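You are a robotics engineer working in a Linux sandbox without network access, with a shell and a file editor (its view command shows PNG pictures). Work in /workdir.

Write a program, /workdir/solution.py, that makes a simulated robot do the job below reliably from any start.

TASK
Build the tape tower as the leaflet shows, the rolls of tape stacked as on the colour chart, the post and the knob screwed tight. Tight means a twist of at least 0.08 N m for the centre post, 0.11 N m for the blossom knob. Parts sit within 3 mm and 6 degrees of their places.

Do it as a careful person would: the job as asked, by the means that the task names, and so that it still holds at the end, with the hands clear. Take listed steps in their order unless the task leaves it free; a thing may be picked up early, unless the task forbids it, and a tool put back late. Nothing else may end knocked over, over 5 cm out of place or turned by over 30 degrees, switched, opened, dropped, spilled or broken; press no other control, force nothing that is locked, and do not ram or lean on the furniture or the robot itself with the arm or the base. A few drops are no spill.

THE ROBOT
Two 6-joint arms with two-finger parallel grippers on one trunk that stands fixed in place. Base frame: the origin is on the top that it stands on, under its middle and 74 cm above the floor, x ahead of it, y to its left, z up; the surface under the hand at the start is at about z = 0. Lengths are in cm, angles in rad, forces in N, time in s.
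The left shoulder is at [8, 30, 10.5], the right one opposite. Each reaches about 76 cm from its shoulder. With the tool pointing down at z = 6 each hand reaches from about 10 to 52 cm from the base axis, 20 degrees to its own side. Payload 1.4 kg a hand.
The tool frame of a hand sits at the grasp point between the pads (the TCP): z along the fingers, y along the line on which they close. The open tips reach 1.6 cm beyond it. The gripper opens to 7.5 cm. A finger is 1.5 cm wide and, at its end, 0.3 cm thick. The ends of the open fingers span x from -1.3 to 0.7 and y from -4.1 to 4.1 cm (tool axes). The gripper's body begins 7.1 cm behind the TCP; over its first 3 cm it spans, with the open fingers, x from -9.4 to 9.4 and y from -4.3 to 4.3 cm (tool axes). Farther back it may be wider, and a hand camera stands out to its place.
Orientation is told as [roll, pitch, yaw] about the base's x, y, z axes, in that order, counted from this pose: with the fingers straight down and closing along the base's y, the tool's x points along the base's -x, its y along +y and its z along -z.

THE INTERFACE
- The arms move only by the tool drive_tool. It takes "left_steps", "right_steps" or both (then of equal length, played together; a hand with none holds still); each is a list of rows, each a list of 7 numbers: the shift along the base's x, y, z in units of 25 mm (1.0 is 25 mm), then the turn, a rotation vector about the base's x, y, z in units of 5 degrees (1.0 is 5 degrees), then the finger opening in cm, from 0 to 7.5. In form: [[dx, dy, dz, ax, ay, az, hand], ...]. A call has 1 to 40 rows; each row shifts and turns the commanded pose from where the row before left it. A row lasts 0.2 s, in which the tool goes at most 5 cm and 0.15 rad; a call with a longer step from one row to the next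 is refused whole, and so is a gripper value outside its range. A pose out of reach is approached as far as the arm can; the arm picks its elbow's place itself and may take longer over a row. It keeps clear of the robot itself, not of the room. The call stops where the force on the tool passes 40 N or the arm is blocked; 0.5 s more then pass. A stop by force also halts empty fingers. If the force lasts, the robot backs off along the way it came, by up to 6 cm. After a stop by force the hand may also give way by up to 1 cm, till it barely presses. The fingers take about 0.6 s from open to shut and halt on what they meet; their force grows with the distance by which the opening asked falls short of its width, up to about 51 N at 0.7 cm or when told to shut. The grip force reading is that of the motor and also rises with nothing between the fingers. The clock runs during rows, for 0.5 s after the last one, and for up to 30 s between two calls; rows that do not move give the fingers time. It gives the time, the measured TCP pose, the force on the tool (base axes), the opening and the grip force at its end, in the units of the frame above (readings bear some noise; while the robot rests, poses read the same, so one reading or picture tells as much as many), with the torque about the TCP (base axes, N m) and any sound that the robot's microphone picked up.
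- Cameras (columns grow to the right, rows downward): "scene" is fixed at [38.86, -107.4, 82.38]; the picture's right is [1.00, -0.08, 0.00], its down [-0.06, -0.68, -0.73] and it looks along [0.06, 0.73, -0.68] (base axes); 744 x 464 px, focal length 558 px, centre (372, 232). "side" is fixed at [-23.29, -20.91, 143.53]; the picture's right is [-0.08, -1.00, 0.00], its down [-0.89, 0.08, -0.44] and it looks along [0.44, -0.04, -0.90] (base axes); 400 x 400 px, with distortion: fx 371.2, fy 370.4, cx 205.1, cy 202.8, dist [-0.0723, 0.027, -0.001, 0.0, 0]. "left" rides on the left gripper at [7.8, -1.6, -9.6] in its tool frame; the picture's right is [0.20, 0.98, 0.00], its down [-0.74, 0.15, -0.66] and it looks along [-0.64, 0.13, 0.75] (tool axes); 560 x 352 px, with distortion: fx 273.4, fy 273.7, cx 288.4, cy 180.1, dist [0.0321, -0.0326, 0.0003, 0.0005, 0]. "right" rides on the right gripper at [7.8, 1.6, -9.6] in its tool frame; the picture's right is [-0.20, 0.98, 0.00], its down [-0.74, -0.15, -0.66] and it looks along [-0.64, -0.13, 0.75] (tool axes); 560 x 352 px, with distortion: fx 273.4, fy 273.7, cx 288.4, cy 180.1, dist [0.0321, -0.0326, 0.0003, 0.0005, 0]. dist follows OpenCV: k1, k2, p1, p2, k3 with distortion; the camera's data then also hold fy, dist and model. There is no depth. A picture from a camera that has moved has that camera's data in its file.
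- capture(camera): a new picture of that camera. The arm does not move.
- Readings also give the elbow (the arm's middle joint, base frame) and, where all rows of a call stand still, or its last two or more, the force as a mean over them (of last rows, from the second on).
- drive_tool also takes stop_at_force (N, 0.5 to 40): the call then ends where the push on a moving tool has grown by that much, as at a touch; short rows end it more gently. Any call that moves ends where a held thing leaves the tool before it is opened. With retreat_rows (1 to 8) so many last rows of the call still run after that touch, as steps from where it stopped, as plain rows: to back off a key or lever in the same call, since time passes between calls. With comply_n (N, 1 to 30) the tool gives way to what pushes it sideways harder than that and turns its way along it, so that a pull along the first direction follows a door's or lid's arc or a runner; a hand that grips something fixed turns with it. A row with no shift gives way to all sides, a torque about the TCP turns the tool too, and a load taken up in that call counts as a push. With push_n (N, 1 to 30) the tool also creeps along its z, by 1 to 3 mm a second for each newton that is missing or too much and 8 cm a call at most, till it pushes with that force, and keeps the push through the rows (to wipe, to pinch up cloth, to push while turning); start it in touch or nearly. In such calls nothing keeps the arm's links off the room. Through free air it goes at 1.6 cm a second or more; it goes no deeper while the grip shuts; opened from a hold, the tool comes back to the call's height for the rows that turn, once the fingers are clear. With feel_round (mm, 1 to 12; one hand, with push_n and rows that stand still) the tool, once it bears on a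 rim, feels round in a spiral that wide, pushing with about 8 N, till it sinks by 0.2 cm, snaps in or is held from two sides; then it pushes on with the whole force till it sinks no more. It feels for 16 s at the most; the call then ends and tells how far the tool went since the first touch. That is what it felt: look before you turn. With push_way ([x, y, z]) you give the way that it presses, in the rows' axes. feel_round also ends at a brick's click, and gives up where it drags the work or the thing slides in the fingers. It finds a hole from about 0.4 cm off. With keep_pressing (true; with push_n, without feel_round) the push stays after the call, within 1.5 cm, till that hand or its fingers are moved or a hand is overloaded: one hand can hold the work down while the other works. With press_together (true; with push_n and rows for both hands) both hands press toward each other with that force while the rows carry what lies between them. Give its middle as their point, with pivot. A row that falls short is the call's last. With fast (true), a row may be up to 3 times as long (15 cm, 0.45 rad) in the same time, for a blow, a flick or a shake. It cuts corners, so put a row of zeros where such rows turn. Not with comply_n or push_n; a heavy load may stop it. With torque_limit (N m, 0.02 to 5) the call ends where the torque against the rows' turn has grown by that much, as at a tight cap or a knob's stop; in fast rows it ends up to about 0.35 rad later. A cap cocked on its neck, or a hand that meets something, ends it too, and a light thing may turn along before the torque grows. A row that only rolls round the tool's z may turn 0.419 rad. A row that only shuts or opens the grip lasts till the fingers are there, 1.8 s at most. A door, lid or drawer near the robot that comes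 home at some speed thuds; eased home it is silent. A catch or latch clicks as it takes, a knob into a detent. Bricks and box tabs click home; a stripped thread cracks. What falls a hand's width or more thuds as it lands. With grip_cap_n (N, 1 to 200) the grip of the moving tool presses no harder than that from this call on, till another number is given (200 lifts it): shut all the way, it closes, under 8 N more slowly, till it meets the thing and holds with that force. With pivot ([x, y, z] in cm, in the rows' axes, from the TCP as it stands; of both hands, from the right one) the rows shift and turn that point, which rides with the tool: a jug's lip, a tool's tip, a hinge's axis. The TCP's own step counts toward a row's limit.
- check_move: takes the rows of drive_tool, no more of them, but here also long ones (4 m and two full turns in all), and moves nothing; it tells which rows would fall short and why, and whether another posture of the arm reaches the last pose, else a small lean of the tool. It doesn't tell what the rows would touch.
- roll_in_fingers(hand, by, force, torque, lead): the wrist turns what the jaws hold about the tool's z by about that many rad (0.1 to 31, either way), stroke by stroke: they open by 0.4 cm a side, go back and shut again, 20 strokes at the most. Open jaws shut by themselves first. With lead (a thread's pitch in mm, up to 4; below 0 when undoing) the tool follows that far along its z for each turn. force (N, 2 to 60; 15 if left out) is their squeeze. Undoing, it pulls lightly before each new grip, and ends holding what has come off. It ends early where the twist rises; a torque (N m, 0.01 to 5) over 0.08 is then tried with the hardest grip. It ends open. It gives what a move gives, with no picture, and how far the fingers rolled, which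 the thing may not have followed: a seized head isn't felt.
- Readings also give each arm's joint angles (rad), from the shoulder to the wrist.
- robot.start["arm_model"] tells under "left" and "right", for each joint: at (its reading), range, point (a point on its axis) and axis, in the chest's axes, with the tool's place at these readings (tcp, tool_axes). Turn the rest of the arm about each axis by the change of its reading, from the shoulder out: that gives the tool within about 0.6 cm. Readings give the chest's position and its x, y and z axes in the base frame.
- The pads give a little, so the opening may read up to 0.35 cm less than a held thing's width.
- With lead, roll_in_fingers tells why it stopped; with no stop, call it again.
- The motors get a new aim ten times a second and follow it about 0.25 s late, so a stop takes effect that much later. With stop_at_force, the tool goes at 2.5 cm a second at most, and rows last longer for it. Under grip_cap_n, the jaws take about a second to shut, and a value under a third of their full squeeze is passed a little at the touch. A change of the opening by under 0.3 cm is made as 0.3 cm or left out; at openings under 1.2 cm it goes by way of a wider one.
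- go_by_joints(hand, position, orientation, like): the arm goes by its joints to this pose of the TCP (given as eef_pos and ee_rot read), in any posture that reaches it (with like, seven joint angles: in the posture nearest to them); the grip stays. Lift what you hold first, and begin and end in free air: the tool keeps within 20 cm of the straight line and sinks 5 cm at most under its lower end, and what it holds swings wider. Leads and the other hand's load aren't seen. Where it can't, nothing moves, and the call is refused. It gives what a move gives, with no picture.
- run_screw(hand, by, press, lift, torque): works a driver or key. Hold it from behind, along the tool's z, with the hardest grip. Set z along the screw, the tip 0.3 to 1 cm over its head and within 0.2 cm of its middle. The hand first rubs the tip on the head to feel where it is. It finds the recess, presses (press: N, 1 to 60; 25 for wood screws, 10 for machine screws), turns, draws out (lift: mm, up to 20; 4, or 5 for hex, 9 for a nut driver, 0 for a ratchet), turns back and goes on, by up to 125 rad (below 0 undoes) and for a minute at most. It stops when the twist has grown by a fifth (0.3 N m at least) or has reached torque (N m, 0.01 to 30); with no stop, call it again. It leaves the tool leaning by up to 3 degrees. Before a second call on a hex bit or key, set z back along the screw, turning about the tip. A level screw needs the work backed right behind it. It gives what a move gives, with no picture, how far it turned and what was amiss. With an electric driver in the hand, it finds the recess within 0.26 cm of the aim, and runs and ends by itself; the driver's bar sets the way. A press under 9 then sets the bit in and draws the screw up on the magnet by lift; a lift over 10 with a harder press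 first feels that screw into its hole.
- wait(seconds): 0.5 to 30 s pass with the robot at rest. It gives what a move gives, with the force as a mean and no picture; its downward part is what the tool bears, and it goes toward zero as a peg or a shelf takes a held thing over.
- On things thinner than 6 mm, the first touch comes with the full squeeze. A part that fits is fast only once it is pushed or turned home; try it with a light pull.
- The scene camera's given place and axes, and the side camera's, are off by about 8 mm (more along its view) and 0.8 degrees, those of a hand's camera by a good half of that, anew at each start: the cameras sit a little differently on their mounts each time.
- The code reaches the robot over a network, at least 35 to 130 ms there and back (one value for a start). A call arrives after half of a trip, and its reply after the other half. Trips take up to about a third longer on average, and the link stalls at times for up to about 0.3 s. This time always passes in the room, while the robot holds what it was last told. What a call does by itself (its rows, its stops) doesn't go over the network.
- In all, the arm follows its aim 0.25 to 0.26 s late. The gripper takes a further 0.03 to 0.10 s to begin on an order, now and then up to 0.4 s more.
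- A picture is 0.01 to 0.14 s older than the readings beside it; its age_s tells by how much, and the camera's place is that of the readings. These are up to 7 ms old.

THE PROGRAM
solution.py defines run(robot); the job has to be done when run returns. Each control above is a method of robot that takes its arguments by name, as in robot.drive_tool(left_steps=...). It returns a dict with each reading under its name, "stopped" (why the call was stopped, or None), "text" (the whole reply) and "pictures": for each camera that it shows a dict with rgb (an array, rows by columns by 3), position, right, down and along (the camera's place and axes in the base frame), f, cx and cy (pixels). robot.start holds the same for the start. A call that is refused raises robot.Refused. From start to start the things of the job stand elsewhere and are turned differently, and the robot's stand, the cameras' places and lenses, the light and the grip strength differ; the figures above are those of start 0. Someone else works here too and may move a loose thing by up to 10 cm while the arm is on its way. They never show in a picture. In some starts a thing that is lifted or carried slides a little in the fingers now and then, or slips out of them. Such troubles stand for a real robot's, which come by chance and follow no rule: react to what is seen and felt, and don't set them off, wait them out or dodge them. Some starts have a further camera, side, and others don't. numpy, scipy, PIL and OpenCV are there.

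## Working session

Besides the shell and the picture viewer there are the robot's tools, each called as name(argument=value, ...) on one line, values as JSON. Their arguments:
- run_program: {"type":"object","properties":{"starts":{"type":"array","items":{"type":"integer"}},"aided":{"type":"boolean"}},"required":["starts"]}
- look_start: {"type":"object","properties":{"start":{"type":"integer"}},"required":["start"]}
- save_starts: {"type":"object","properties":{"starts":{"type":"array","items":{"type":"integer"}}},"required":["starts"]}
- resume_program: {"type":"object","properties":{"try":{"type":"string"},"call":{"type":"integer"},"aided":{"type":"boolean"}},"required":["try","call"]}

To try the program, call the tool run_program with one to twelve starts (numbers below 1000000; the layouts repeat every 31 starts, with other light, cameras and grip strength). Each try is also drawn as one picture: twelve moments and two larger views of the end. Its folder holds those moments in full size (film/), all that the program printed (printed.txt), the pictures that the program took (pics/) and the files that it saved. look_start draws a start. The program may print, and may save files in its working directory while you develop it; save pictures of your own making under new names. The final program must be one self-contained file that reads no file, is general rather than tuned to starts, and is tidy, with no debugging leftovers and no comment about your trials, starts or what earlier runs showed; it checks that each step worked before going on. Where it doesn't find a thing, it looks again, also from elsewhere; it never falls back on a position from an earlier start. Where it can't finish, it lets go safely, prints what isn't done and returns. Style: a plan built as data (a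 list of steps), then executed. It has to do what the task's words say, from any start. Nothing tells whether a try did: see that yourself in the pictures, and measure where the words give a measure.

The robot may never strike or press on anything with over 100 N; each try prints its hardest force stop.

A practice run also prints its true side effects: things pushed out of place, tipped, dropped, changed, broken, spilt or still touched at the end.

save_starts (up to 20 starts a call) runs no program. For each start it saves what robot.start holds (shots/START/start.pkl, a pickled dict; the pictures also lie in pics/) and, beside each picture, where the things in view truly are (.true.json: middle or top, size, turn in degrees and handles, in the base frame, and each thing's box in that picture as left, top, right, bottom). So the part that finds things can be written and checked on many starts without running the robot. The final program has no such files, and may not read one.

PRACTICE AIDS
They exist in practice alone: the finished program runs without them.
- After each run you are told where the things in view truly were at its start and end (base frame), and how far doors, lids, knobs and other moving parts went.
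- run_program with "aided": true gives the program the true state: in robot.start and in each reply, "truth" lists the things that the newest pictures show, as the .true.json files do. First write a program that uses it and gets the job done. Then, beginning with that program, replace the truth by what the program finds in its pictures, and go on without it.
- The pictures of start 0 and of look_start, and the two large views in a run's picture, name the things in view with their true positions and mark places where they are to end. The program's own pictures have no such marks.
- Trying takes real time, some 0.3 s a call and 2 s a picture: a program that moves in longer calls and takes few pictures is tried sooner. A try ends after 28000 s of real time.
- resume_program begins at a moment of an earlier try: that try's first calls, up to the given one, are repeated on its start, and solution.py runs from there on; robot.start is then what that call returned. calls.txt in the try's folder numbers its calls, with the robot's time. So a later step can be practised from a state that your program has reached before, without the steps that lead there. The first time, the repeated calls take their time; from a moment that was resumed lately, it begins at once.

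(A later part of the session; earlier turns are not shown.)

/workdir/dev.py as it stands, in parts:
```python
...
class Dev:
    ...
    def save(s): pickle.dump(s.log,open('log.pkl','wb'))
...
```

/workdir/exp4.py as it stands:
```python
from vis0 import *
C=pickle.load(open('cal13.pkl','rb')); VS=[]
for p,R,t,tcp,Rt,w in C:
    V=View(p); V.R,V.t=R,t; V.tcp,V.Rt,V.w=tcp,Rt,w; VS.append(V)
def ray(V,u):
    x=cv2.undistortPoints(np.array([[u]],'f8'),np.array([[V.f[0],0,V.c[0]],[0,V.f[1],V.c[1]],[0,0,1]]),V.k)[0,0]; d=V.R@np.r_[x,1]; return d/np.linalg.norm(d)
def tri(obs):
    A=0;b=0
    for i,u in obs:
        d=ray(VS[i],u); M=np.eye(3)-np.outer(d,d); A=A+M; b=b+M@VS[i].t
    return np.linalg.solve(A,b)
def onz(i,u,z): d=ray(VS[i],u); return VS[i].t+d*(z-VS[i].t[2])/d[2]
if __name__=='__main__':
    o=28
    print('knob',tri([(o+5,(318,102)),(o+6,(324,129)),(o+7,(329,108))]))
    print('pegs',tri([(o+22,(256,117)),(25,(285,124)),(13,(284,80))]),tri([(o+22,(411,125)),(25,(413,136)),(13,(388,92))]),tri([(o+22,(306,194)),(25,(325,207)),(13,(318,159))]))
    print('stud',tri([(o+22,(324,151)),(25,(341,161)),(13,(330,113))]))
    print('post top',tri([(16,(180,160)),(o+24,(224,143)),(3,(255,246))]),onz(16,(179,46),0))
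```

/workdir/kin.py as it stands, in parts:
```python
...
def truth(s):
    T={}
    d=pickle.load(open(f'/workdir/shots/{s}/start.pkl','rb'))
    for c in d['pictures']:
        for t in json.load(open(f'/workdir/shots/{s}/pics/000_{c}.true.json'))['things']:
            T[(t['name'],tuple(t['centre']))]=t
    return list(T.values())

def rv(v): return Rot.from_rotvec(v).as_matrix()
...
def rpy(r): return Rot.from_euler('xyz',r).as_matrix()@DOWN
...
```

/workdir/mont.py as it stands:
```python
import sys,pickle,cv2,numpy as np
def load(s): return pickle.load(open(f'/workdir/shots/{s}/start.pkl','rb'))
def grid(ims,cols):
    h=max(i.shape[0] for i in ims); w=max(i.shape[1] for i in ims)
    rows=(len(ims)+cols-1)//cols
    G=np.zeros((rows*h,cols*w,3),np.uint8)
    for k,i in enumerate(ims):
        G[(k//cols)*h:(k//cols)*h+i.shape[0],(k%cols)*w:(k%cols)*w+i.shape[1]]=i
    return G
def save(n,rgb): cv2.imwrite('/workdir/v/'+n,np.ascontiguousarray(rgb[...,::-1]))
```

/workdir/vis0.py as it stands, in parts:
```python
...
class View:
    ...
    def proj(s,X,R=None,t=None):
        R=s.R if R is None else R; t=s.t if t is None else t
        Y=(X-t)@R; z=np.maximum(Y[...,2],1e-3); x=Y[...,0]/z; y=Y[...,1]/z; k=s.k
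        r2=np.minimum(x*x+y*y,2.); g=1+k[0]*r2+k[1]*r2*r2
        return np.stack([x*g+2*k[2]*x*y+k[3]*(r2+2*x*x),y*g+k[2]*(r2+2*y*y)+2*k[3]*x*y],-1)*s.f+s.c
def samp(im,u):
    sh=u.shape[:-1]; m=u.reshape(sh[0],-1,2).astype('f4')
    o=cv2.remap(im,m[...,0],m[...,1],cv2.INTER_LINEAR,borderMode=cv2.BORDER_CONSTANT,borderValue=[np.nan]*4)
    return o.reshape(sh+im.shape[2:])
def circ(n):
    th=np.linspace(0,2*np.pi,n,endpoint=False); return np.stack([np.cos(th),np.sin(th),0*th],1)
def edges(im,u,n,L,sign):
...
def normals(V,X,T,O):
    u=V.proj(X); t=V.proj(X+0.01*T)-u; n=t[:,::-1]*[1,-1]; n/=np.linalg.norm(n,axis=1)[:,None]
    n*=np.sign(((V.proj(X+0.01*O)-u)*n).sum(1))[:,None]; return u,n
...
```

```bash
cd /workdir; cat > exp5.py <<'E'
from exp4 import *
def chroma(V,wl=0.5):
    l=np.log(cv2.GaussianBlur(V.rgb,(0,0),0.7)+10)
    return np.stack([wl*l.mean(2),l[...,0]-l[...,2],l[...,1]-(l[...,0]+l[...,2])/2],-1)
for V in VS: V.ch=chroma(V)
def rim(V,c,r,z,which,n=40):
    C=circ(n); d=V.t[:2]-c; dn=np.linalg.norm(d); cs=C[:,:2]@d/dn
    k={'all':cs<2,'near':cs>r/dn+0.15,'far':cs<r/dn-0.15}[which]; return C[k]
def fit(name,x0,feats,views,Ls=(5,3,2),show=()):
    x=np.array(x0,float)
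    for L in Ls:
        obs=[]
        for i in views:
            V=VS[i]
            for j,f in enumerate(feats(x)):
                if f[0]=='rim':
                    _,c,r,z,which=f; O=rim(V,np.array(c),r,z,which,int(np.clip(r*20,20,80))); h=np.zeros(len(O)); T=np.cross([0,0,1],O); X=np.r_[c,z]+O*r
                else:
                    _,c,r,z,z1=f; d=V.t[:2]-c; a=np.arctan2(d[1],d[0]); b=np.arccos(min(1,r/np.linalg.norm(d))); m=int(np.clip((z1-z)*3,2,12))
                    O=np.repeat([[np.cos(a+b),np.sin(a+b),0],[np.cos(a-b),np.sin(a-b),0]],m,0); h=np.tile(np.linspace(z,z1,m),2)-z; T=O*0+[0,0,1]; X=np.r_[c,z]+O*r+h[:,None]*[0,0,1]
                if not len(O): continue
                u,n=normals(V,X,T,O); m,w=edges(V.ch,u,n,L,1)
                ok=(w>0.04)&(np.nan_to_num(samp(cv2.erode(V.lum,np.ones((9,9))),u[:,None]))[:,0]>np.log(85))&((X-V.t)@V.R[:,2]>3)
                obs.append((V,j,O[ok],h[ok],m[ok],n[ok],i))
        def res(x):
            F=feats(x); return np.concatenate([((V.proj(np.r_[F[j][1],F[j][3]]+O*F[j][2]+h[:,None]*[0,0,1])-m)*n).sum(1) for V,j,O,h,m,n,i in obs]+[(x-x0)*0.1])
        s=least_squares(res,x,loss='cauchy',f_scale=0.7); x=s.x
    print(name,x.round(3).tolist(),np.median(np.abs(s.fun)).round(2),len(s.fun))
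    ims=[]
    for i in show:
        V=VS[i]; F=feats(x); P=[(V.proj(np.r_[F[j][1],F[j][3]]+O*F[j][2]+h[:,None]*[0,0,1])) for V_,j,O,h,m,n,k in obs if k==i]
        P=np.vstack(P); c=(P.min(0)+P.max(0))/2; f=440/(np.ptp(P,axis=0).max()+24)
        M=np.float32([[f,0,225-f*c[0]],[0,f,225-f*c[1]]]); im=cv2.warpAffine(V.p['rgb'],M,(450,450),flags=cv2.INTER_CUBIC)
        for u in P: cv2.circle(im,tuple(np.round((u-c)*f+225).astype(int).tolist()),2,(0,0,255),-1)
        ims.append(im)
    return x,ims
o=28; ims=[]
def base(x):
    F=[('rim',x[:2],x[2],x[3],'far'),('rim',x[:2],x[4],x[5],'near')]
    for k in range(3):
        c=x[:2]+x[7]*np.array([np.cos(x[6]+k*2.0944),np.sin(x[6]+k*2.0944)])
        F+=[('rim',c,x[8],x[9],'far'),('rim',c,x[8],x[10],'near'),('side',c,x[8],x[10]+.2,x[10]+1)]
    return F
x,i=fit('base xy r z rlow zlow yaw R rp ztop zfoot',[41.75,-21.85,8,1.8,8,0,np.arctan2(-1.25,4.7),4.8,0.55,3.1,1.8],base,[3,12,13,24,25,26,27,o+18,o+19,o+20,o+21,o+22,o+23],show=(25,o+22)); ims+=i
post=lambda x:[('side',x[:2],x[2],.5,6),('rim',x[:2],x[2],x[6],'near'),('rim',x[:2],x[2],x[3],'far'),('side',x[:2],x[4],8,9.2),('rim',x[:2],x[4],x[5],'far')]
x,i=fit('post xy r h rr top z0',[48.2,-31.9,1,6.7,.3,9.6,0],post,[2,3,14,15,16,17,18,o+23,o+24,o+25,o+26],show=(16,o+24,2)); ims+=i
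sp=lambda x:[('side',x[:2],x[2],.5,6),('rim',x[:2],x[2],x[6],'near'),('rim',x[:2],x[2],x[3],'far'),('rim',x[:2],x[4],x[5],'far')]
x,i=fit('spindle xy r h rr top z0',[39.9,-4.8,1.35,6.3,.25,7.5,0],sp,[3,4,6,o+31,o+32,o+33,o+34,o+35],show=(o+33,o+34)); ims+=i
def plate(x):
    F=[('rim',x[:2],x[6],x[7],'all'),('rim',x[:2],x[8],x[7],'all'),('rim',x[:2],x[6],x[5],'near')]
    for k in range(3):
        c=x[:2]+x[3]*np.array([np.cos(x[2]+k*2.0944),np.sin(x[2]+k*2.0944)]); F+=[('rim',c,x[4],x[5],'all')]
    return F
print(onz(o+29,(242,95),.5),onz(o+29,(363,75),.5),onz(o+29,(314,88),2))
c=onz(o+29,(314,88),2); d=onz(o+29,(242,95),.5)-c
x,i=fit('plate xy yaw R rh t rhub h rc',[c[0],c[1],np.arctan2(d[1],d[0]),4.8,.4,.5,1.3,2,.35],plate,[o+24,o+27,o+28,o+29,o+30,o+26],show=(o+29,o+28)); ims+=i
ro=lambda x:[('rim',x[:2],x[2],x[3],'far'),('rim',x[:2],x[2],x[4],'near')]
x,i=fit('roll',[36.6,-9.9,2.05,1.5,0],ro,[3,4,o+32,o+33,o+34],show=(o+33,)); ims+=i
# knob top view
for i in (o+7,o+6):
    V=VS[i]; g=np.arange(-225,225)/100; X,Y=np.meshgrid(8.65+g,-7.71+g); im=samp(V.rgb,V.proj(np.stack([X,Y,0*X+2.1],-1))).astype('u1').copy()
    for r in (50,100,150,180): cv2.circle(im,(225,225),r,(0,0,255),1)
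    ims.append(im)
save('a.png',grid(ims,4))
E
time python3 exp5.py
```

```text
base xy r z rlow zlow yaw R rp ztop zfoot [41.707, -21.892, 7.768, 1.936, 7.788, 0.318, -0.262, 4.786, 0.461, 3.318, 2.093] 0.38 1519
post xy r h rr top z0 [48.498, -32.064, 0.913, 6.621, -0.001, 9.641, 0.076] 0.46 515
spindle xy r h rr top z0 [39.869, -4.85, 1.314, 6.338, 0.29, 7.458, 0.124] 0.55 426
[ 66.08 -35.96   0.5 ] [ 68.49 -27.84   0.5 ] [ 64.92 -31.13   2.  ]
plate xy yaw R rh t rhub h rc [65.169, -31.294, -1.343, 4.866, 0.401, 0.491, 1.547, 1.843, 0.282] 0.3 287
roll [36.647, -9.928, 2.012, 1.528, 0.039] 0.42 155
real	0m3.317s
user	0m4.189s
sys	0m0.309s
```

View /workdir/v/a.png

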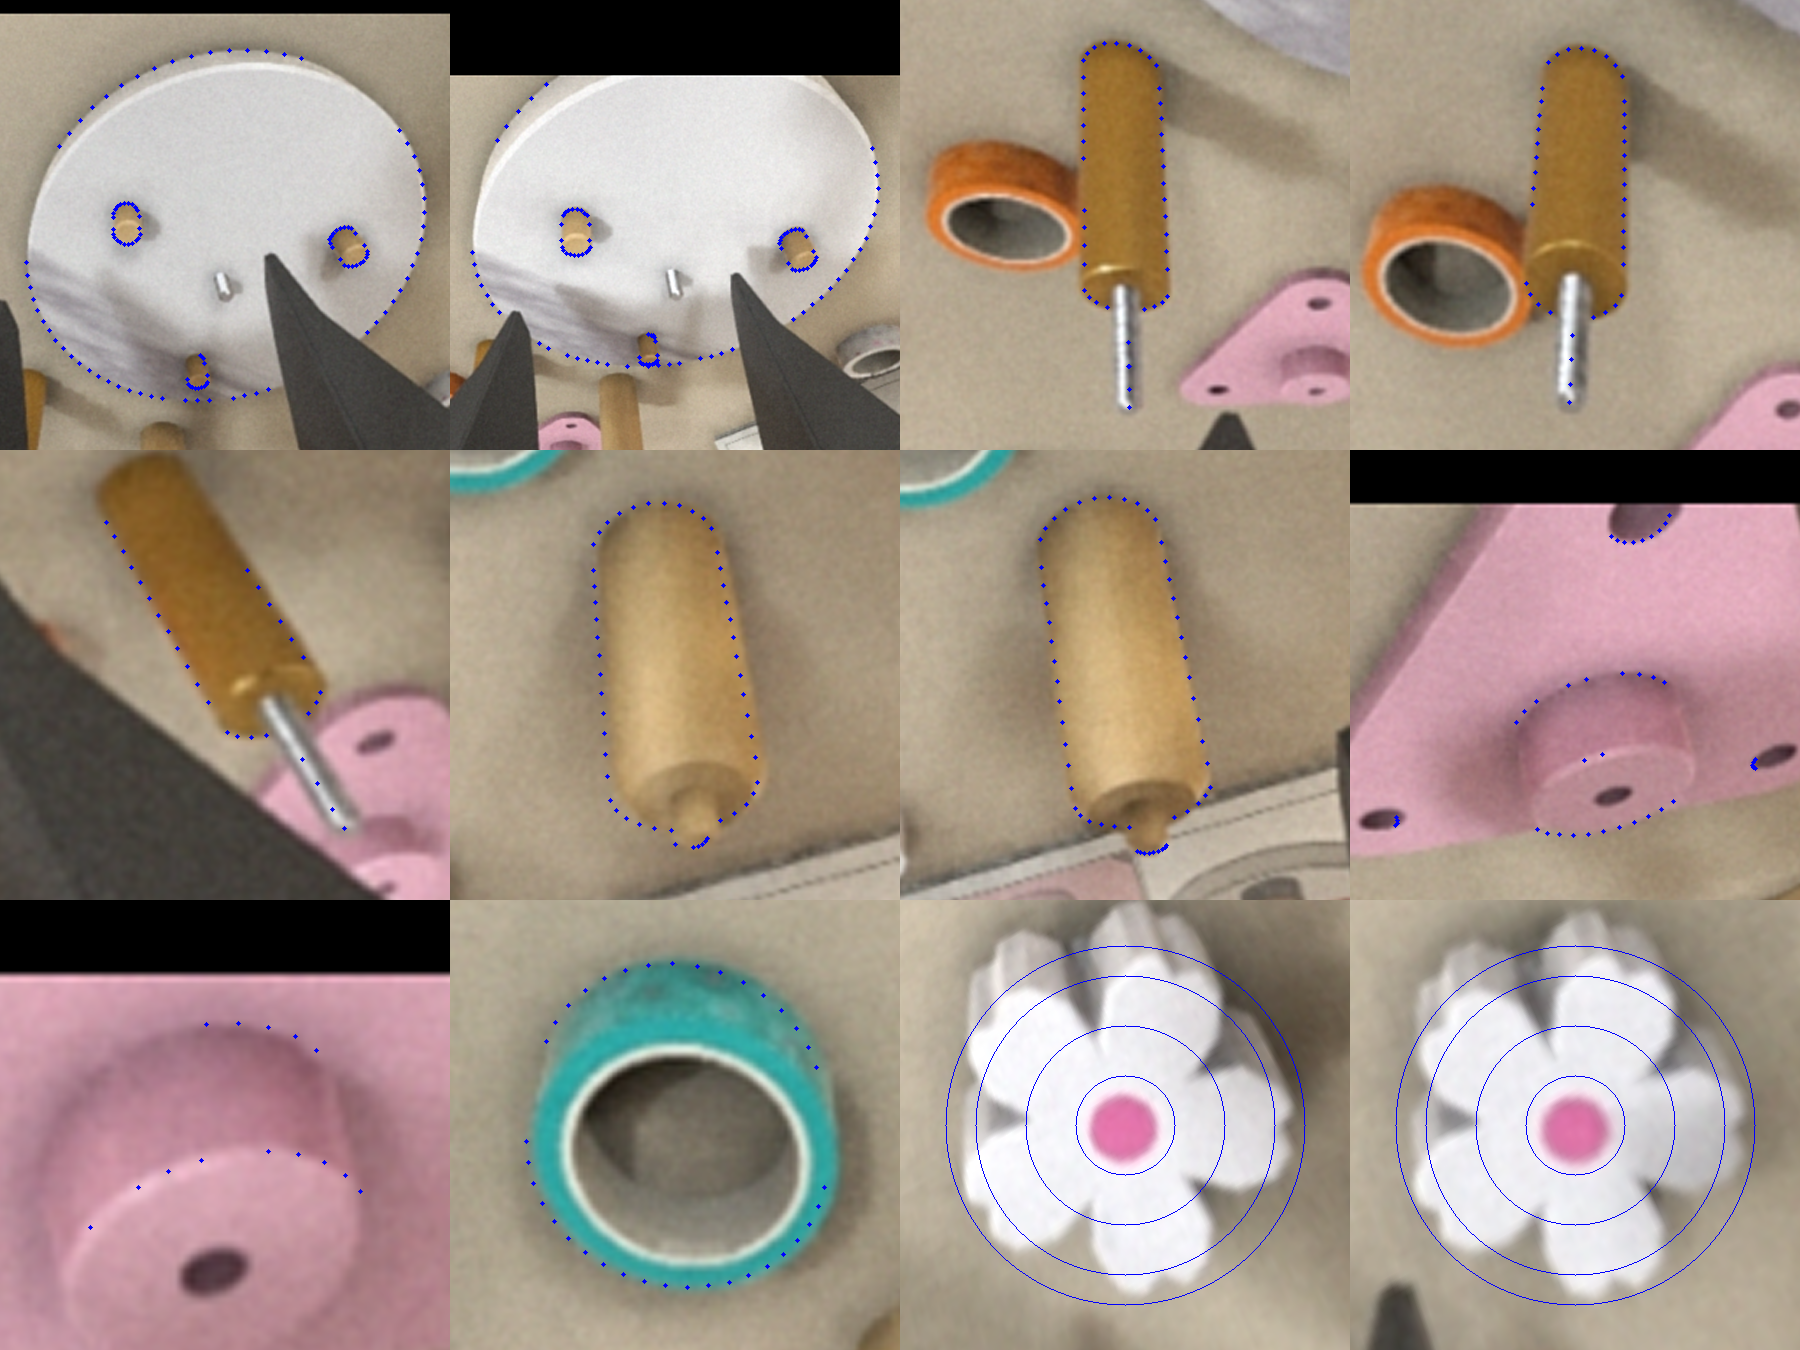

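```bash
cd /workdir
python3 -c "
from vis0 import *
for s in list(range(0,14))+[31,32,33]:
    d=load(s); o=[]
    for h in ('left','right'):
        p=d['pictures'][h]; R=rpy(d[h+'_ee_rot']); o+=[(p['position']-d[h+'_eef_pos'])@R,p['along']@R,p['right']@R]
    print(s,*o,p['f'],p['cx'],p['cy'],p['rgb'].shape,p.get('dist',[0])[0],'| scene',d['pictures']['scene']['f'],d['pictures']['scene']['rgb'].shape,'dist' in d['pictures']['scene'])
save('a.png',grid([load(s)['pictures'][h]['rgb'] for s,h in [(1,'right'),(3,'left'),(4,'left'),(5,'left'),(7,'left'),(9,'left'),(10,'right'),(14,'right'),(20,'right'),(23,'left'),(26,'left'),(30,'right')]],3))
"
```

```text
0 [ 7.8  -1.6  -9.59] [-0.64  0.13  0.75] [ 0.2   0.98 -0.  ] [ 7.82  1.63 -9.69] [-0.64 -0.13  0.75] [-0.2   0.98  0.  ] 273.4 288.4 180.1 (352, 560, 3) 0.0321 | scene 557.5 (464, 744, 3) False
1 [ 7.82 -1.59 -9.6 ] [-0.64  0.13  0.76] [0.2  0.98 0.  ] [ 7.82  1.66 -9.68] [-0.64 -0.13  0.75] [-0.2   0.98  0.  ] 273.4 288.4 180.1 (352, 560, 3) 0.0321 | scene 637.4 (464, 744, 3) False
2 [ 7.82 -1.7  -9.58] [-0.64  0.13  0.76] [ 0.2   0.98 -0.  ] [ 7.81  1.58 -9.75] [-0.64 -0.13  0.76] [-0.21  0.98 -0.  ] 273.4 288.4 180.1 (352, 560, 3) 0.0321 | scene 555.5 (464, 744, 3) False
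3 [ 7.83 -1.67 -9.62] [-0.64  0.13  0.75] [ 0.2   0.98 -0.  ] [ 7.77  1.56 -9.71] [-0.64 -0.13  0.75] [-0.2   0.98 -0.  ] 273.4 288.4 180.1 (352, 560, 3) 0.0321 | scene 637.4 (464, 744, 3) False
4 [ 7.81 -1.6  -9.62] [-0.64  0.13  0.75] [0.2  0.98 0.  ] [ 7.83  1.66 -9.69] [-0.64 -0.13  0.75] [-0.2   0.98 -0.  ] 273.4 288.4 180.1 (352, 560, 3) 0.0321 | scene 637.4 (464, 744, 3) False
5 [ 7.8 -1.6 -9.6] [-0.64  0.13  0.75] [0.2  0.98 0.  ] [ 7.79  1.65 -9.68] [-0.64 -0.13  0.75] [-0.2   0.98  0.  ] 273.4 288.4 180.1 (352, 560, 3) 0.0321 | scene 294.4 (464, 744, 3) False
6 [ 7.82 -1.59 -9.59] [-0.64  0.13  0.75] [ 0.2   0.98 -0.  ] [ 7.82  1.67 -9.7 ] [-0.64 -0.13  0.75] [-0.2   0.98  0.  ] 273.4 288.4 180.1 (352, 560, 3) 0.0321 | scene 454.8 (464, 744, 3) False
7 [ 7.84 -1.66 -9.59] [-0.64  0.13  0.75] [0.2  0.98 0.  ] [ 7.74  1.57 -9.72] [-0.64 -0.13  0.75] [-0.2   0.98  0.  ] 273.4 288.4 180.1 (352, 560, 3) 0.0321 | scene 637.4 (464, 744, 3) False
8 [ 7.85 -1.58 -9.58] [-0.64  0.13  0.75] [0.2  0.98 0.  ] [ 7.83  1.67 -9.72] [-0.64 -0.13  0.75] [-0.2   0.98  0.  ] 273.4 288.4 180.1 (352, 560, 3) 0.0321 | scene 576.0 (464, 744, 3) False
9 [ 7.81 -1.58 -9.59] [-0.64  0.13  0.75] [0.2  0.98 0.  ] [ 7.86  1.69 -9.71] [-0.64 -0.13  0.75] [-0.2   0.98  0.  ] 273.4 288.4 180.1 (352, 560, 3) 0.0321 | scene 637.4 (464, 744, 3) False
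10 [ 7.8  -1.65 -9.61] [-0.64  0.13  0.76] [0.2  0.98 0.  ] [ 7.79  1.61 -9.71] [-0.64 -0.13  0.75] [-0.2   0.98  0.  ] 273.4 288.4 180.1 (352, 560, 3) 0.0321 | scene 637.4 (464, 744, 3) False
11 [ 7.79 -1.61 -9.58] [-0.64  0.13  0.75] [0.2  0.98 0.  ] [ 7.81  1.64 -9.73] [-0.64 -0.13  0.75] [-0.2   0.98  0.  ] 273.4 288.4 180.1 (352, 560, 3) 0.0321 | scene 637.4 (464, 744, 3) False
12 [ 7.9  -1.62 -9.58] [-0.64  0.13  0.76] [0.2  0.98 0.  ] [ 7.85  1.62 -9.73] [-0.64 -0.13  0.76] [-0.2   0.98 -0.  ] 273.4 288.4 180.1 (352, 560, 3) 0.0321 | scene 637.4 (464, 744, 3) False
13 [ 7.84 -1.65 -9.59] [-0.64  0.13  0.75] [ 0.2   0.98 -0.  ] [ 7.88  1.59 -9.71] [-0.64 -0.13  0.75] [-0.2   0.98 -0.  ] 273.4 288.4 180.1 (352, 560, 3) 0.0321 | scene 637.4 (464, 744, 3) False
31 [ 7.79 -1.64 -9.6 ] [-0.64  0.13  0.75] [0.2  0.98 0.  ] [ 7.78  1.61 -9.72] [-0.64 -0.13  0.75] [-0.2   0.98 -0.  ] 273.4 288.4 180.1 (352, 560, 3) 0.0321 | scene 637.4 (464, 744, 3) False
32 [ 7.87 -1.61 -9.56] [-0.64  0.13  0.75] [ 0.2   0.98 -0.  ] [ 7.88  1.6  -9.72] [-0.64 -0.13  0.75] [-0.2   0.98 -0.  ] 273.4 288.4 180.1 (352, 560, 3) 0.0321 | scene 637.4 (464, 744, 3) False
33 [ 7.82 -1.59 -9.61] [-0.64  0.13  0.75] [ 0.2   0.98 -0.  ] [ 7.85  1.65 -9.72] [-0.64 -0.13  0.75] [-0.2   0.98 -0.  ] 273.4 288.4 180.1 (352, 560, 3) 0.0321 | scene 525.2 (464, 744, 3) False
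```

View /workdir/v/a.png

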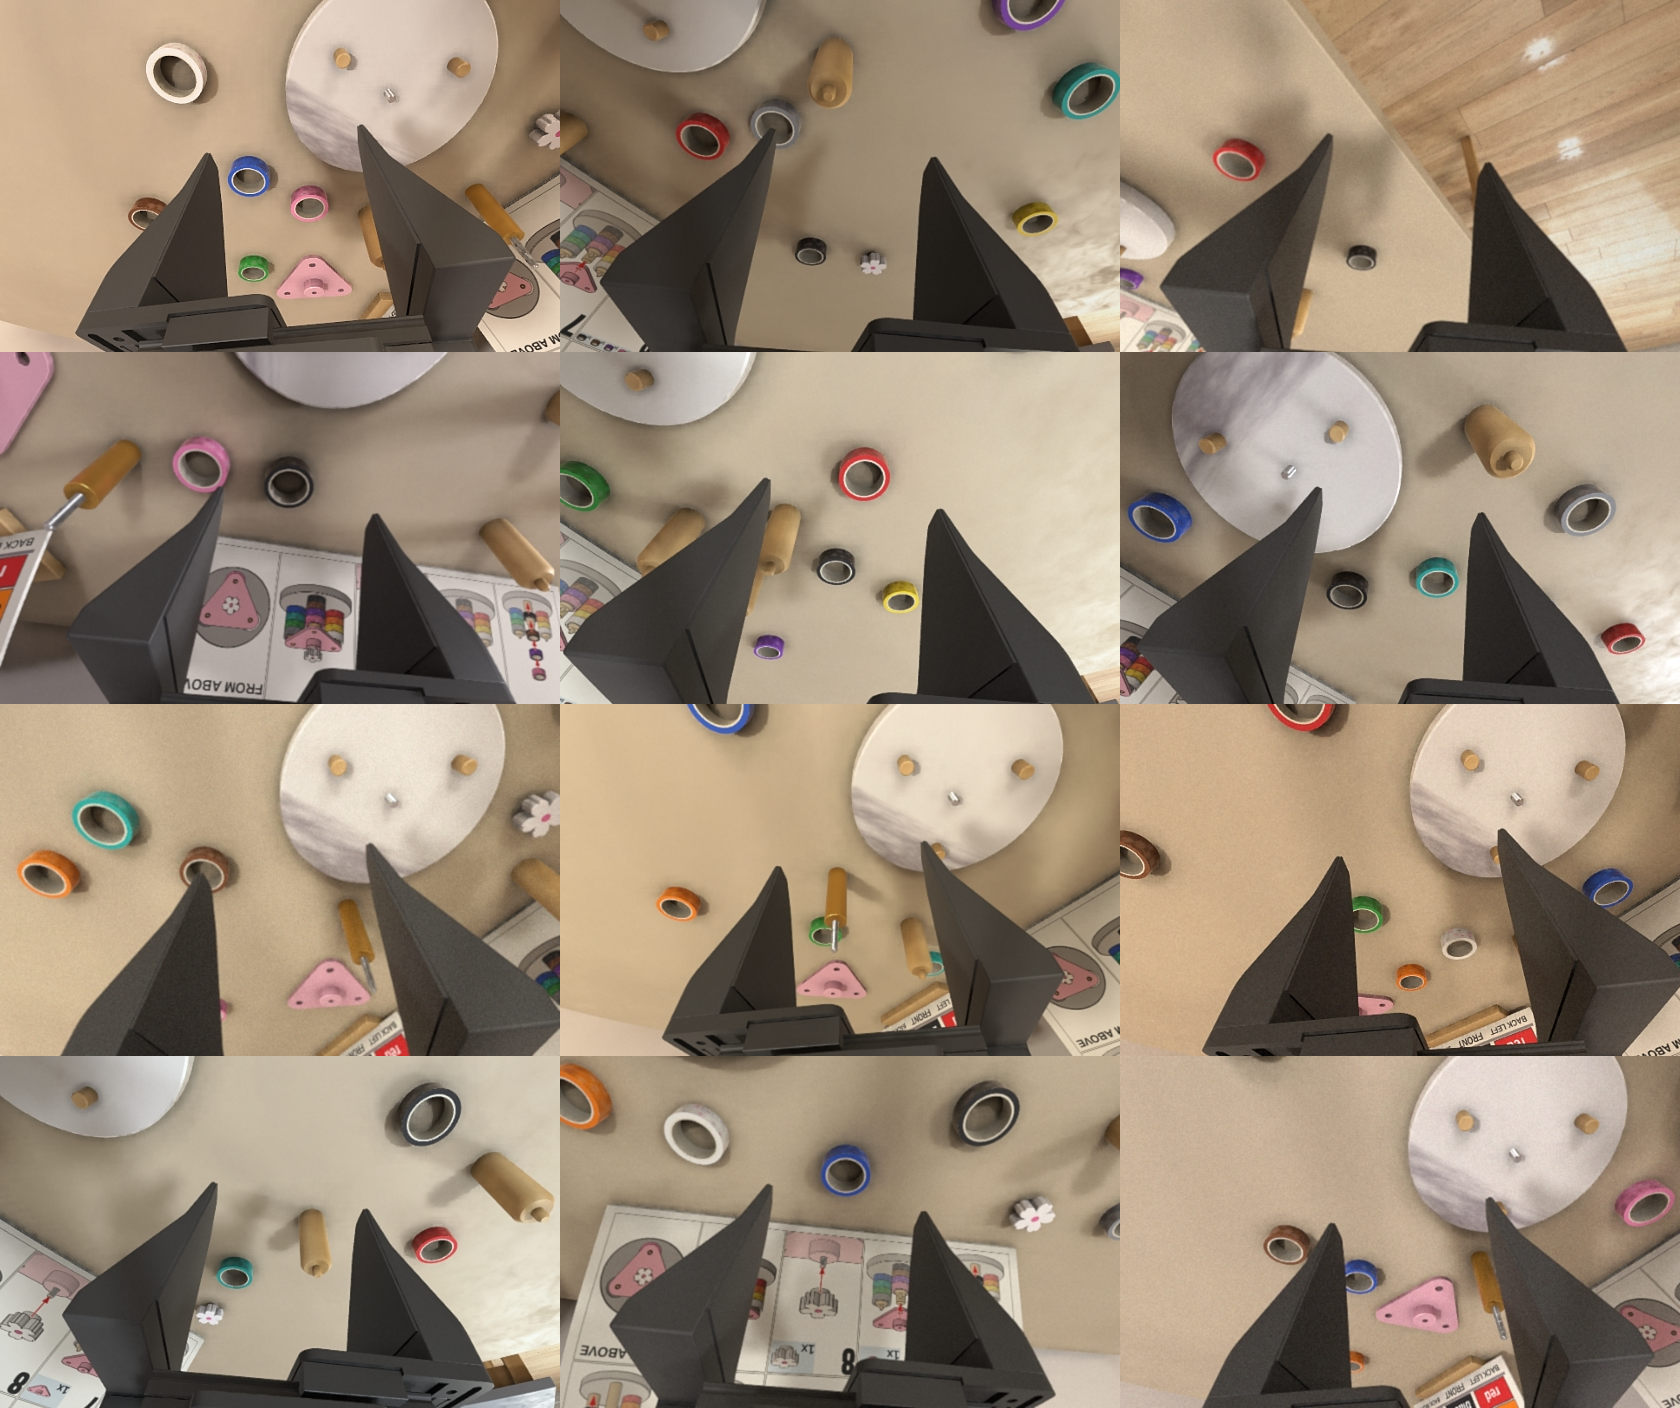

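```bash
cd /workdir; cat > exp6.py <<'E'
from exp4 import *
ims=[]
for i in (39,43):
    im=VS[i].p['rgb'][120:352,60:540].astype('f4'); im=(255*(im/255)**0.5*1.2).clip(0,255).astype('u1'); im=cv2.resize(im,None,fx=3.5,fy=3.5,interpolation=cv2.INTER_CUBIC)
    for x in range(60,540,20):
        cv2.putText(im,str(x),(int((x-60+.5)*3.5)-12,12),0,0.4,(255,0,0),1)
        for y in range(120,352,20): cv2.circle(im,(int((x-60+.5)*3.5),int((y-120+.5)*3.5)),1,(255,0,0),-1); cv2.putText(im,str(y),(0,int((y-120+.5)*3.5)+4),0,0.4,(255,0,0),1)
    ims.append(im); print(VS[i].w)
save('a.png',grid(ims,1))
E
python3 exp6.py
```

```text
7.51
2.0
```

View /workdir/v/a.png

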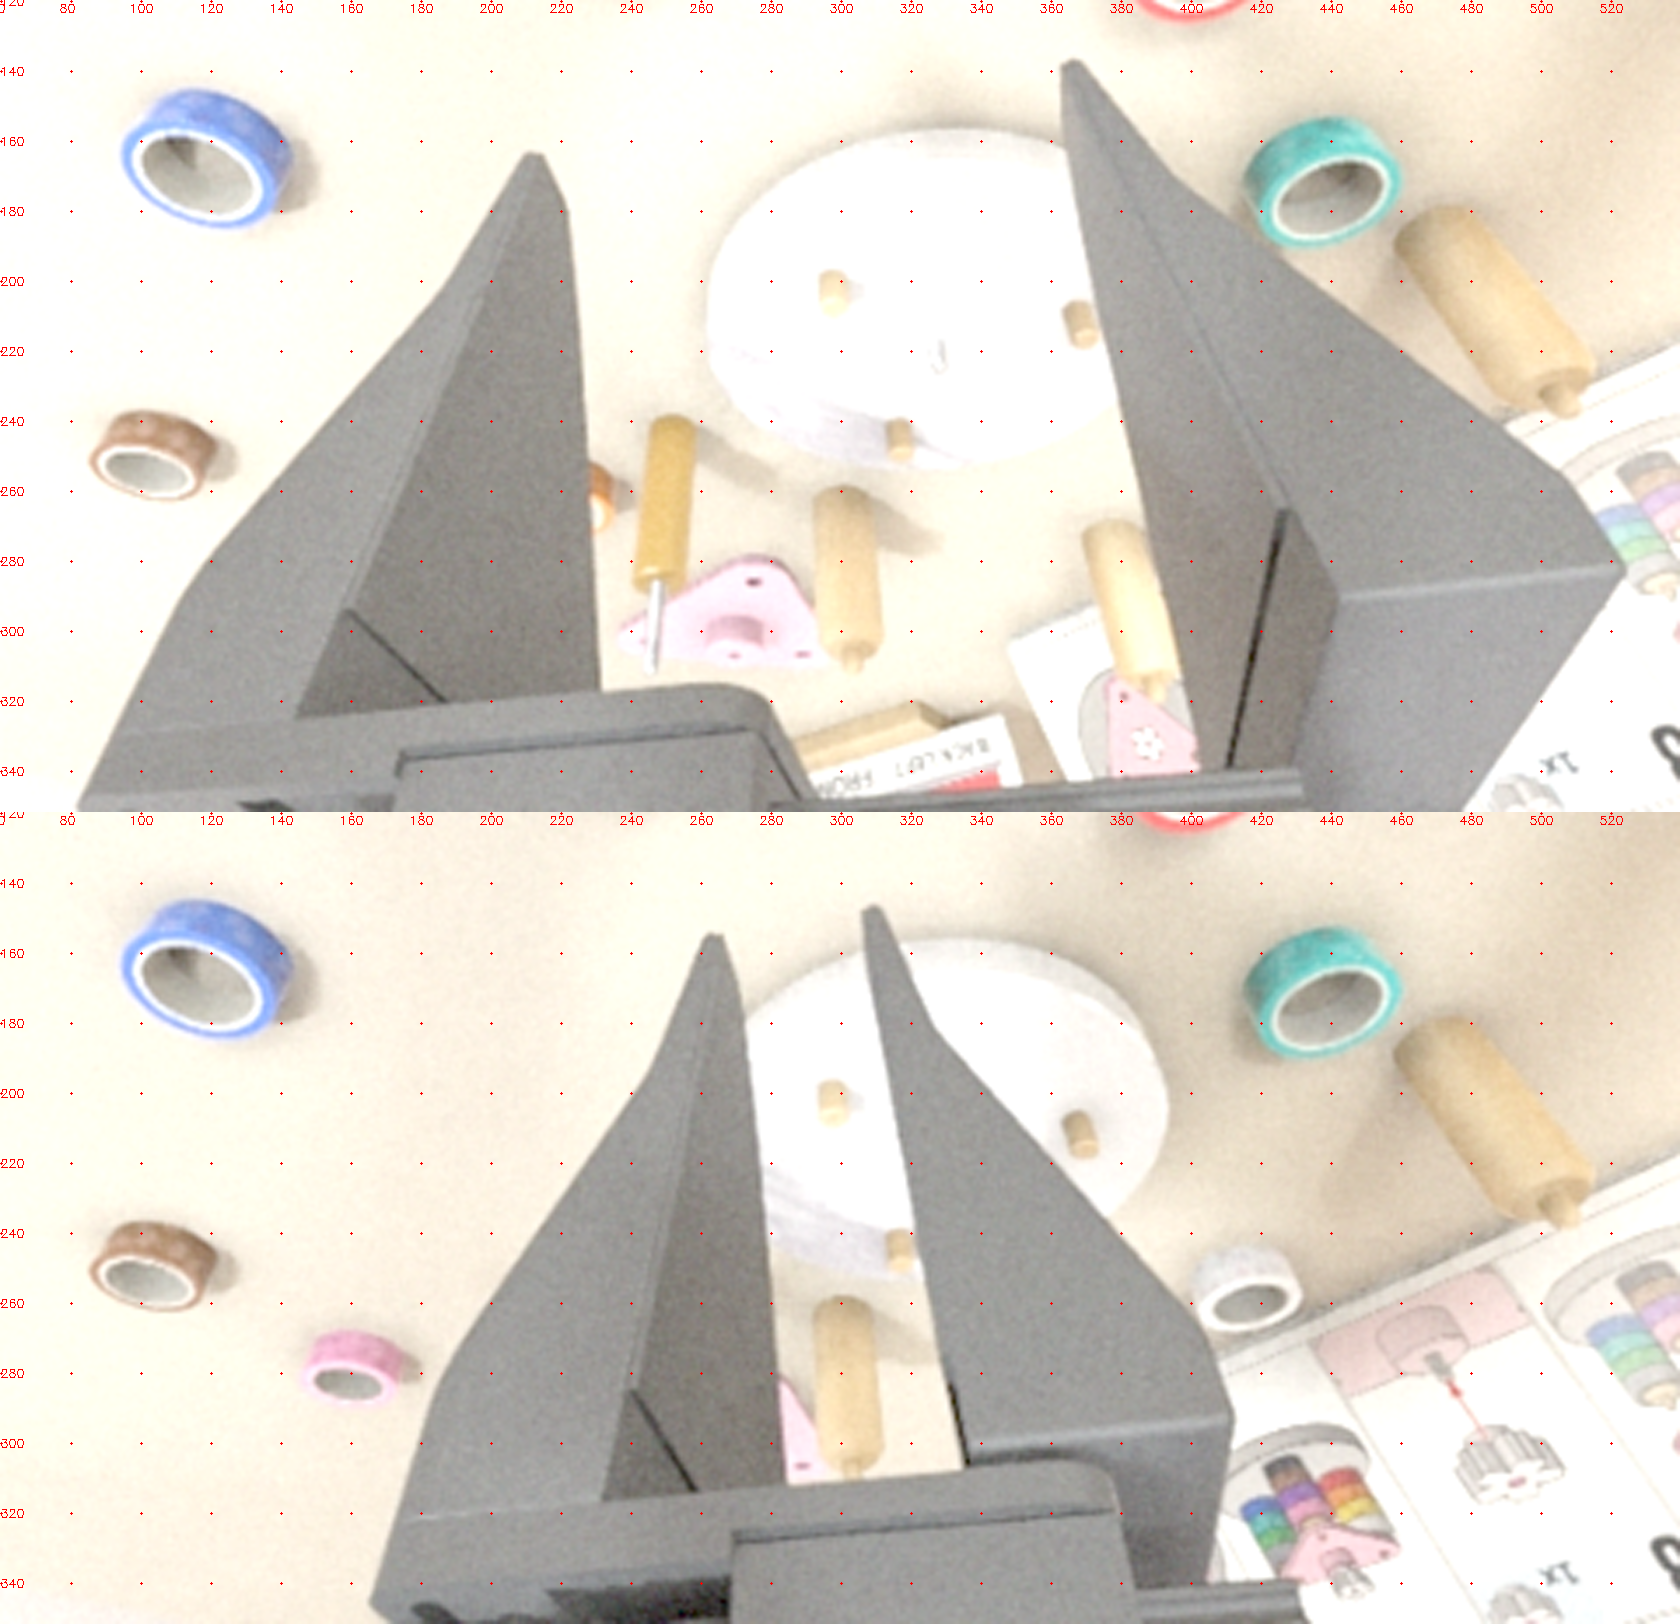

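```bash
cd /workdir; cat > exp7.py <<'E'
from vis0 import *
# tips in all start pictures -> tip position in tool frame under the nominal mount
def tips(V):
    g=cv2.GaussianBlur(V.rgb,(0,0),0.5); m=((g.max(2)<105)&(g.max(2)-g.min(2)<22)).astype('u1')
    n,lab=cv2.connectedComponents(cv2.morphologyEx(m,cv2.MORPH_OPEN,np.ones((2,2))))
    out=[]
    for x0,x1,sx in ((150,280,180),(300,430,400)):
        l=lab[260,sx]; ys,xs=np.nonzero((lab==l)[:,x0:x1]); y=ys.min(); out.append((xs[ys<=y+1].mean()+x0-.5,y-1.0))
    return np.array(out)
M={}
for h in ('left','right'):
    Ps=[];Rs=[]
    for s in range(40):
        d=load(s); V=View(d['pictures'][h]); R=rpy(d[h+'_ee_rot']); Ps.append((V.t-d[h+'_eef_pos'])@R); Rs.append(R.T@V.R)
    M[h]=(np.mean(Ps,0),Rot.from_matrix(Rs).mean().as_matrix()); print(h,M[h][0],np.std(Ps,0),np.degrees((Rot.from_matrix(Rs)*Rot.from_matrix(M[h][1]).inv()).as_rotvec().std(0)),M[h][1].round(4).tolist())
    X=[]
    for s in range(40):
        d=load(s); V=View(d['pictures'][h]); V.t,V.R=M[h]; u=tips(V); w=d[h+'_width']/2+0.1
        r=least_squares(lambda x:(V.proj(x+np.array([[0,-w,0],[0,w,0]]))-u).ravel(),[0,0,1.6])
        if np.abs(r.fun).max()<2.5 and np.abs(r.x-[0,0,1.6]).max()<2: X.append(r.x)
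    print(len(X),np.mean(X,0),np.std(X,0))
L=pickle.load(open('runs/005_start13/log.pkl','rb')); V=View(L[11]['pictures']['right']); V.t,V.R=M['right']
def tri(obs):
    r=least_squares(lambda x:np.concatenate([V.proj(np.array([x[0],sg*(x[1]+w/2),x[2]]),t=V.t+off)-u for sg,w,u in obs]),[0,0,0]); return r.x,np.abs(r.fun).max().round(1)
r=least_squares(lambda x:np.concatenate([V.proj(x+[0,sg*(w/2+.1),0])-u for sg,w,u in [(-1,7.51,(212,163.5)),(-1,2,(263.5,154.5)),(1,7.51,(366,137)),(1,2,(309,146.5))]]),[0,0,1.6]); print('tip13',r.x,r.fun)
off=np.array([0.2,0,1.6])-r.x
A,B=7.51,2
print('farinner',tri([(-1,A,(221.5,178)),(-1,B,(271,170))]))
print('knee1',tri([(-1,A,(185,203)),(-1,B,(244,196)),(1,A,(395,170)),(1,B,(326,181))]))
print('knee2',tri([(-1,A,(116,284)),(-1,B,(186,278))]),tri([(1,A,(506,255)),(1,B,(404,270))]))
print('corner',tri([(1,A,(524,282)),(1,B,(412,292))]),'inner',tri([(1,A,(442,291)),(1,B,(336,302))]),tri([(-1,A,(159,294)),(-1,B,(239,285))]))
print('rail',tri([(-1,A,(272,317)),(-1,B,(373,307))]),tri([(-1,A,(81,351)),(-1,B,(165,346))]))
for sg,w,u in [(-1,A,(231,316)),(-1,A,(226,230)),(1,A,(402,338)),(-1,B,(284,311)),(-1,A,(205,178))]:
    r=least_squares(lambda x:V.proj(np.array([x[0],sg*w/2,x[1]]),t=V.t+off)-u,[0,0]); print('inner face edge',r.x)
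E
python3 exp7.py
```

```text
left [ 7.82 -1.62 -9.59] [0.06 0.03 0.06] [0.06 0.07 0.07] [[0.2026, -0.7384, -0.6432], [0.9793, 0.1527, 0.1331], [-0.0001, -0.6568, 0.7541]]
29 [0.7  0.04 1.26] [0.43 0.24 0.47]
right [ 7.82  1.62 -9.71] [0.04 0.03 0.02] [0.07 0.06 0.06] [[-0.2033, -0.7385, -0.6429], [0.9791, -0.1533, -0.1335], [-0.0, -0.6566, 0.7542]]
28 [ 0.43 -0.05  1.35] [0.45 0.25 0.5 ]
tip13 [ 0.27 -0.04  1.33] [-0.22 -0.14  0.78 -0.1   0.24 -0.14 -0.8   0.37]
farinner (array([-0.97,  0.06,  1.78]), np.float64(0.0))
knee1 (array([ 0.29,  0.68, -1.17]), np.float64(2.2))
knee2 (array([-0.33,  2.71, -4.34]), np.float64(1.1)) (array([-0.01,  2.51, -5.06]), np.float64(2.1))
corner (array([ 0.12,  2.47, -5.86]), np.float64(0.5)) inner (array([ 0.16,  0.43, -5.93]), np.float64(0.7)) (array([ 0.01,  0.53, -5.07]), np.float64(0.1))
rail (array([ 0.11, -3.38, -6.16]), np.float64(0.6)) (array([-0.01,  2.5 , -6.64]), np.float64(0.3))
inner face edge [-4.96 -3.79]
inner face edge [-2.62 -0.47]
inner face edge [-5.36 -5.14]
inner face edge [-4.23 -4.12]
inner face edge [0.46 0.14]
```

```bash
cd /workdir
cat > exp8.py <<'E'
from vis0 import *
def calib(s,cam='scene'):
    d=load(s); V=View(d['pictures'][cam]); T=[t for t in json.load(open(f'shots/{s}/pics/000_{cam}.true.json'))['things'] if 'box' in t and 'plate' not in t['name']]
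    C=circ(32)
    def res(x):
        o=[]
        for t in T:
            a=C*t['size'][0]/2+[*t['centre'][:2],0]; u=V.proj(np.vstack([a,a+[0,0,t['size'][2]]]),rv(x[:3])@V.R,V.t+x[3:]); b=np.array(t['box'])
            o+=list((u.min(0)+u.max(0))/2-(b[:2]+b[2:])/2+.5)
        return np.r_[o,x[:3]*20,x[3:]*.4]
    x=least_squares(res,np.zeros(6),loss='soft_l1').x; V.R=rv(x[:3])@V.R; V.t=V.t+x[3:]; return V,x
if __name__=='__main__':
    V,x=calib(13); print(np.degrees(x[:3]),x[3:])
    def rect(x):
        a=np.array([np.cos(x[2]),np.sin(x[2]),0]); r=np.array([a[1],-a[0],0]); up=a*np.sin(x[5])+[0,0,np.cos(x[5])]; o=np.array([x[0],x[1],x[6]])
        return np.array([o-r*x[3]/2+up*x[4],o+r*x[3]/2+up*x[4],o+r*x[3]/2,o-r*x[3]/2])
    from exp4 import VS
    for name,q,x0,z0,extra in (('leaflet',[[381,40],[548,93],[481,245],[333,171]],[52,0,.8,38,27,.5,0],0.0,[]),('chart',[[555,152],[679,211],[629,317],[518,249]],[77,-25,.5,22,16,.4,1],None,[(18,[[358,213],[277,250],[255,172],[336,147]])])):
        def res(x): return np.concatenate([(V.proj(rect(x))-q).ravel()]+[(VS[i].proj(rect(x))-u).ravel()*0 for i,u in extra]+[[(x[6]-(1.2 if z0 is None else 0))*10]])
        r=least_squares(res,x0); print(name,r.x,np.degrees(r.x[[2,5]]),r.fun)
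    ims=[]
    for s in range(31):
        V,x=calib(s); T=truth(s); Cc=np.array([t['centre'][:2] for t in T]); side=1 if Cc[:,1].mean()>0 else -1
        g=np.arange(0,100,1/3.); X,Y=np.meshgrid(88-g,side*22+50-g,indexing='ij')
        im=np.nan_to_num(samp(V.rgb,V.proj(np.stack([X,Y,0*X],-1)))).astype('u1').copy(); cv2.putText(im,str(s),(5,25),0,1,(255,255,0),2); ims.append(im)
    save('a.png',grid(ims[:30],6))
E
python3 exp8.py
```

```text
[0.39 0.18 0.48] [-0.09  0.35 -0.03]
leaflet [54.42 -0.97  0.79 42.29 30.09  0.53  0.  ] [44.98 30.17] [ 0.18  1.3  -0.32 -1.16  0.27  0.96 -0.11 -1.05  0.  ]
chart [ 82.71 -27.75   0.64  23.45  18.51   0.32   1.2 ] [36.77 18.16] [-0.34  0.73  0.29 -0.62 -0.32  0.49  0.36 -0.57 -0.    0.   -0.    0.   -0.    0.   -0.    0.    0.  ]
```

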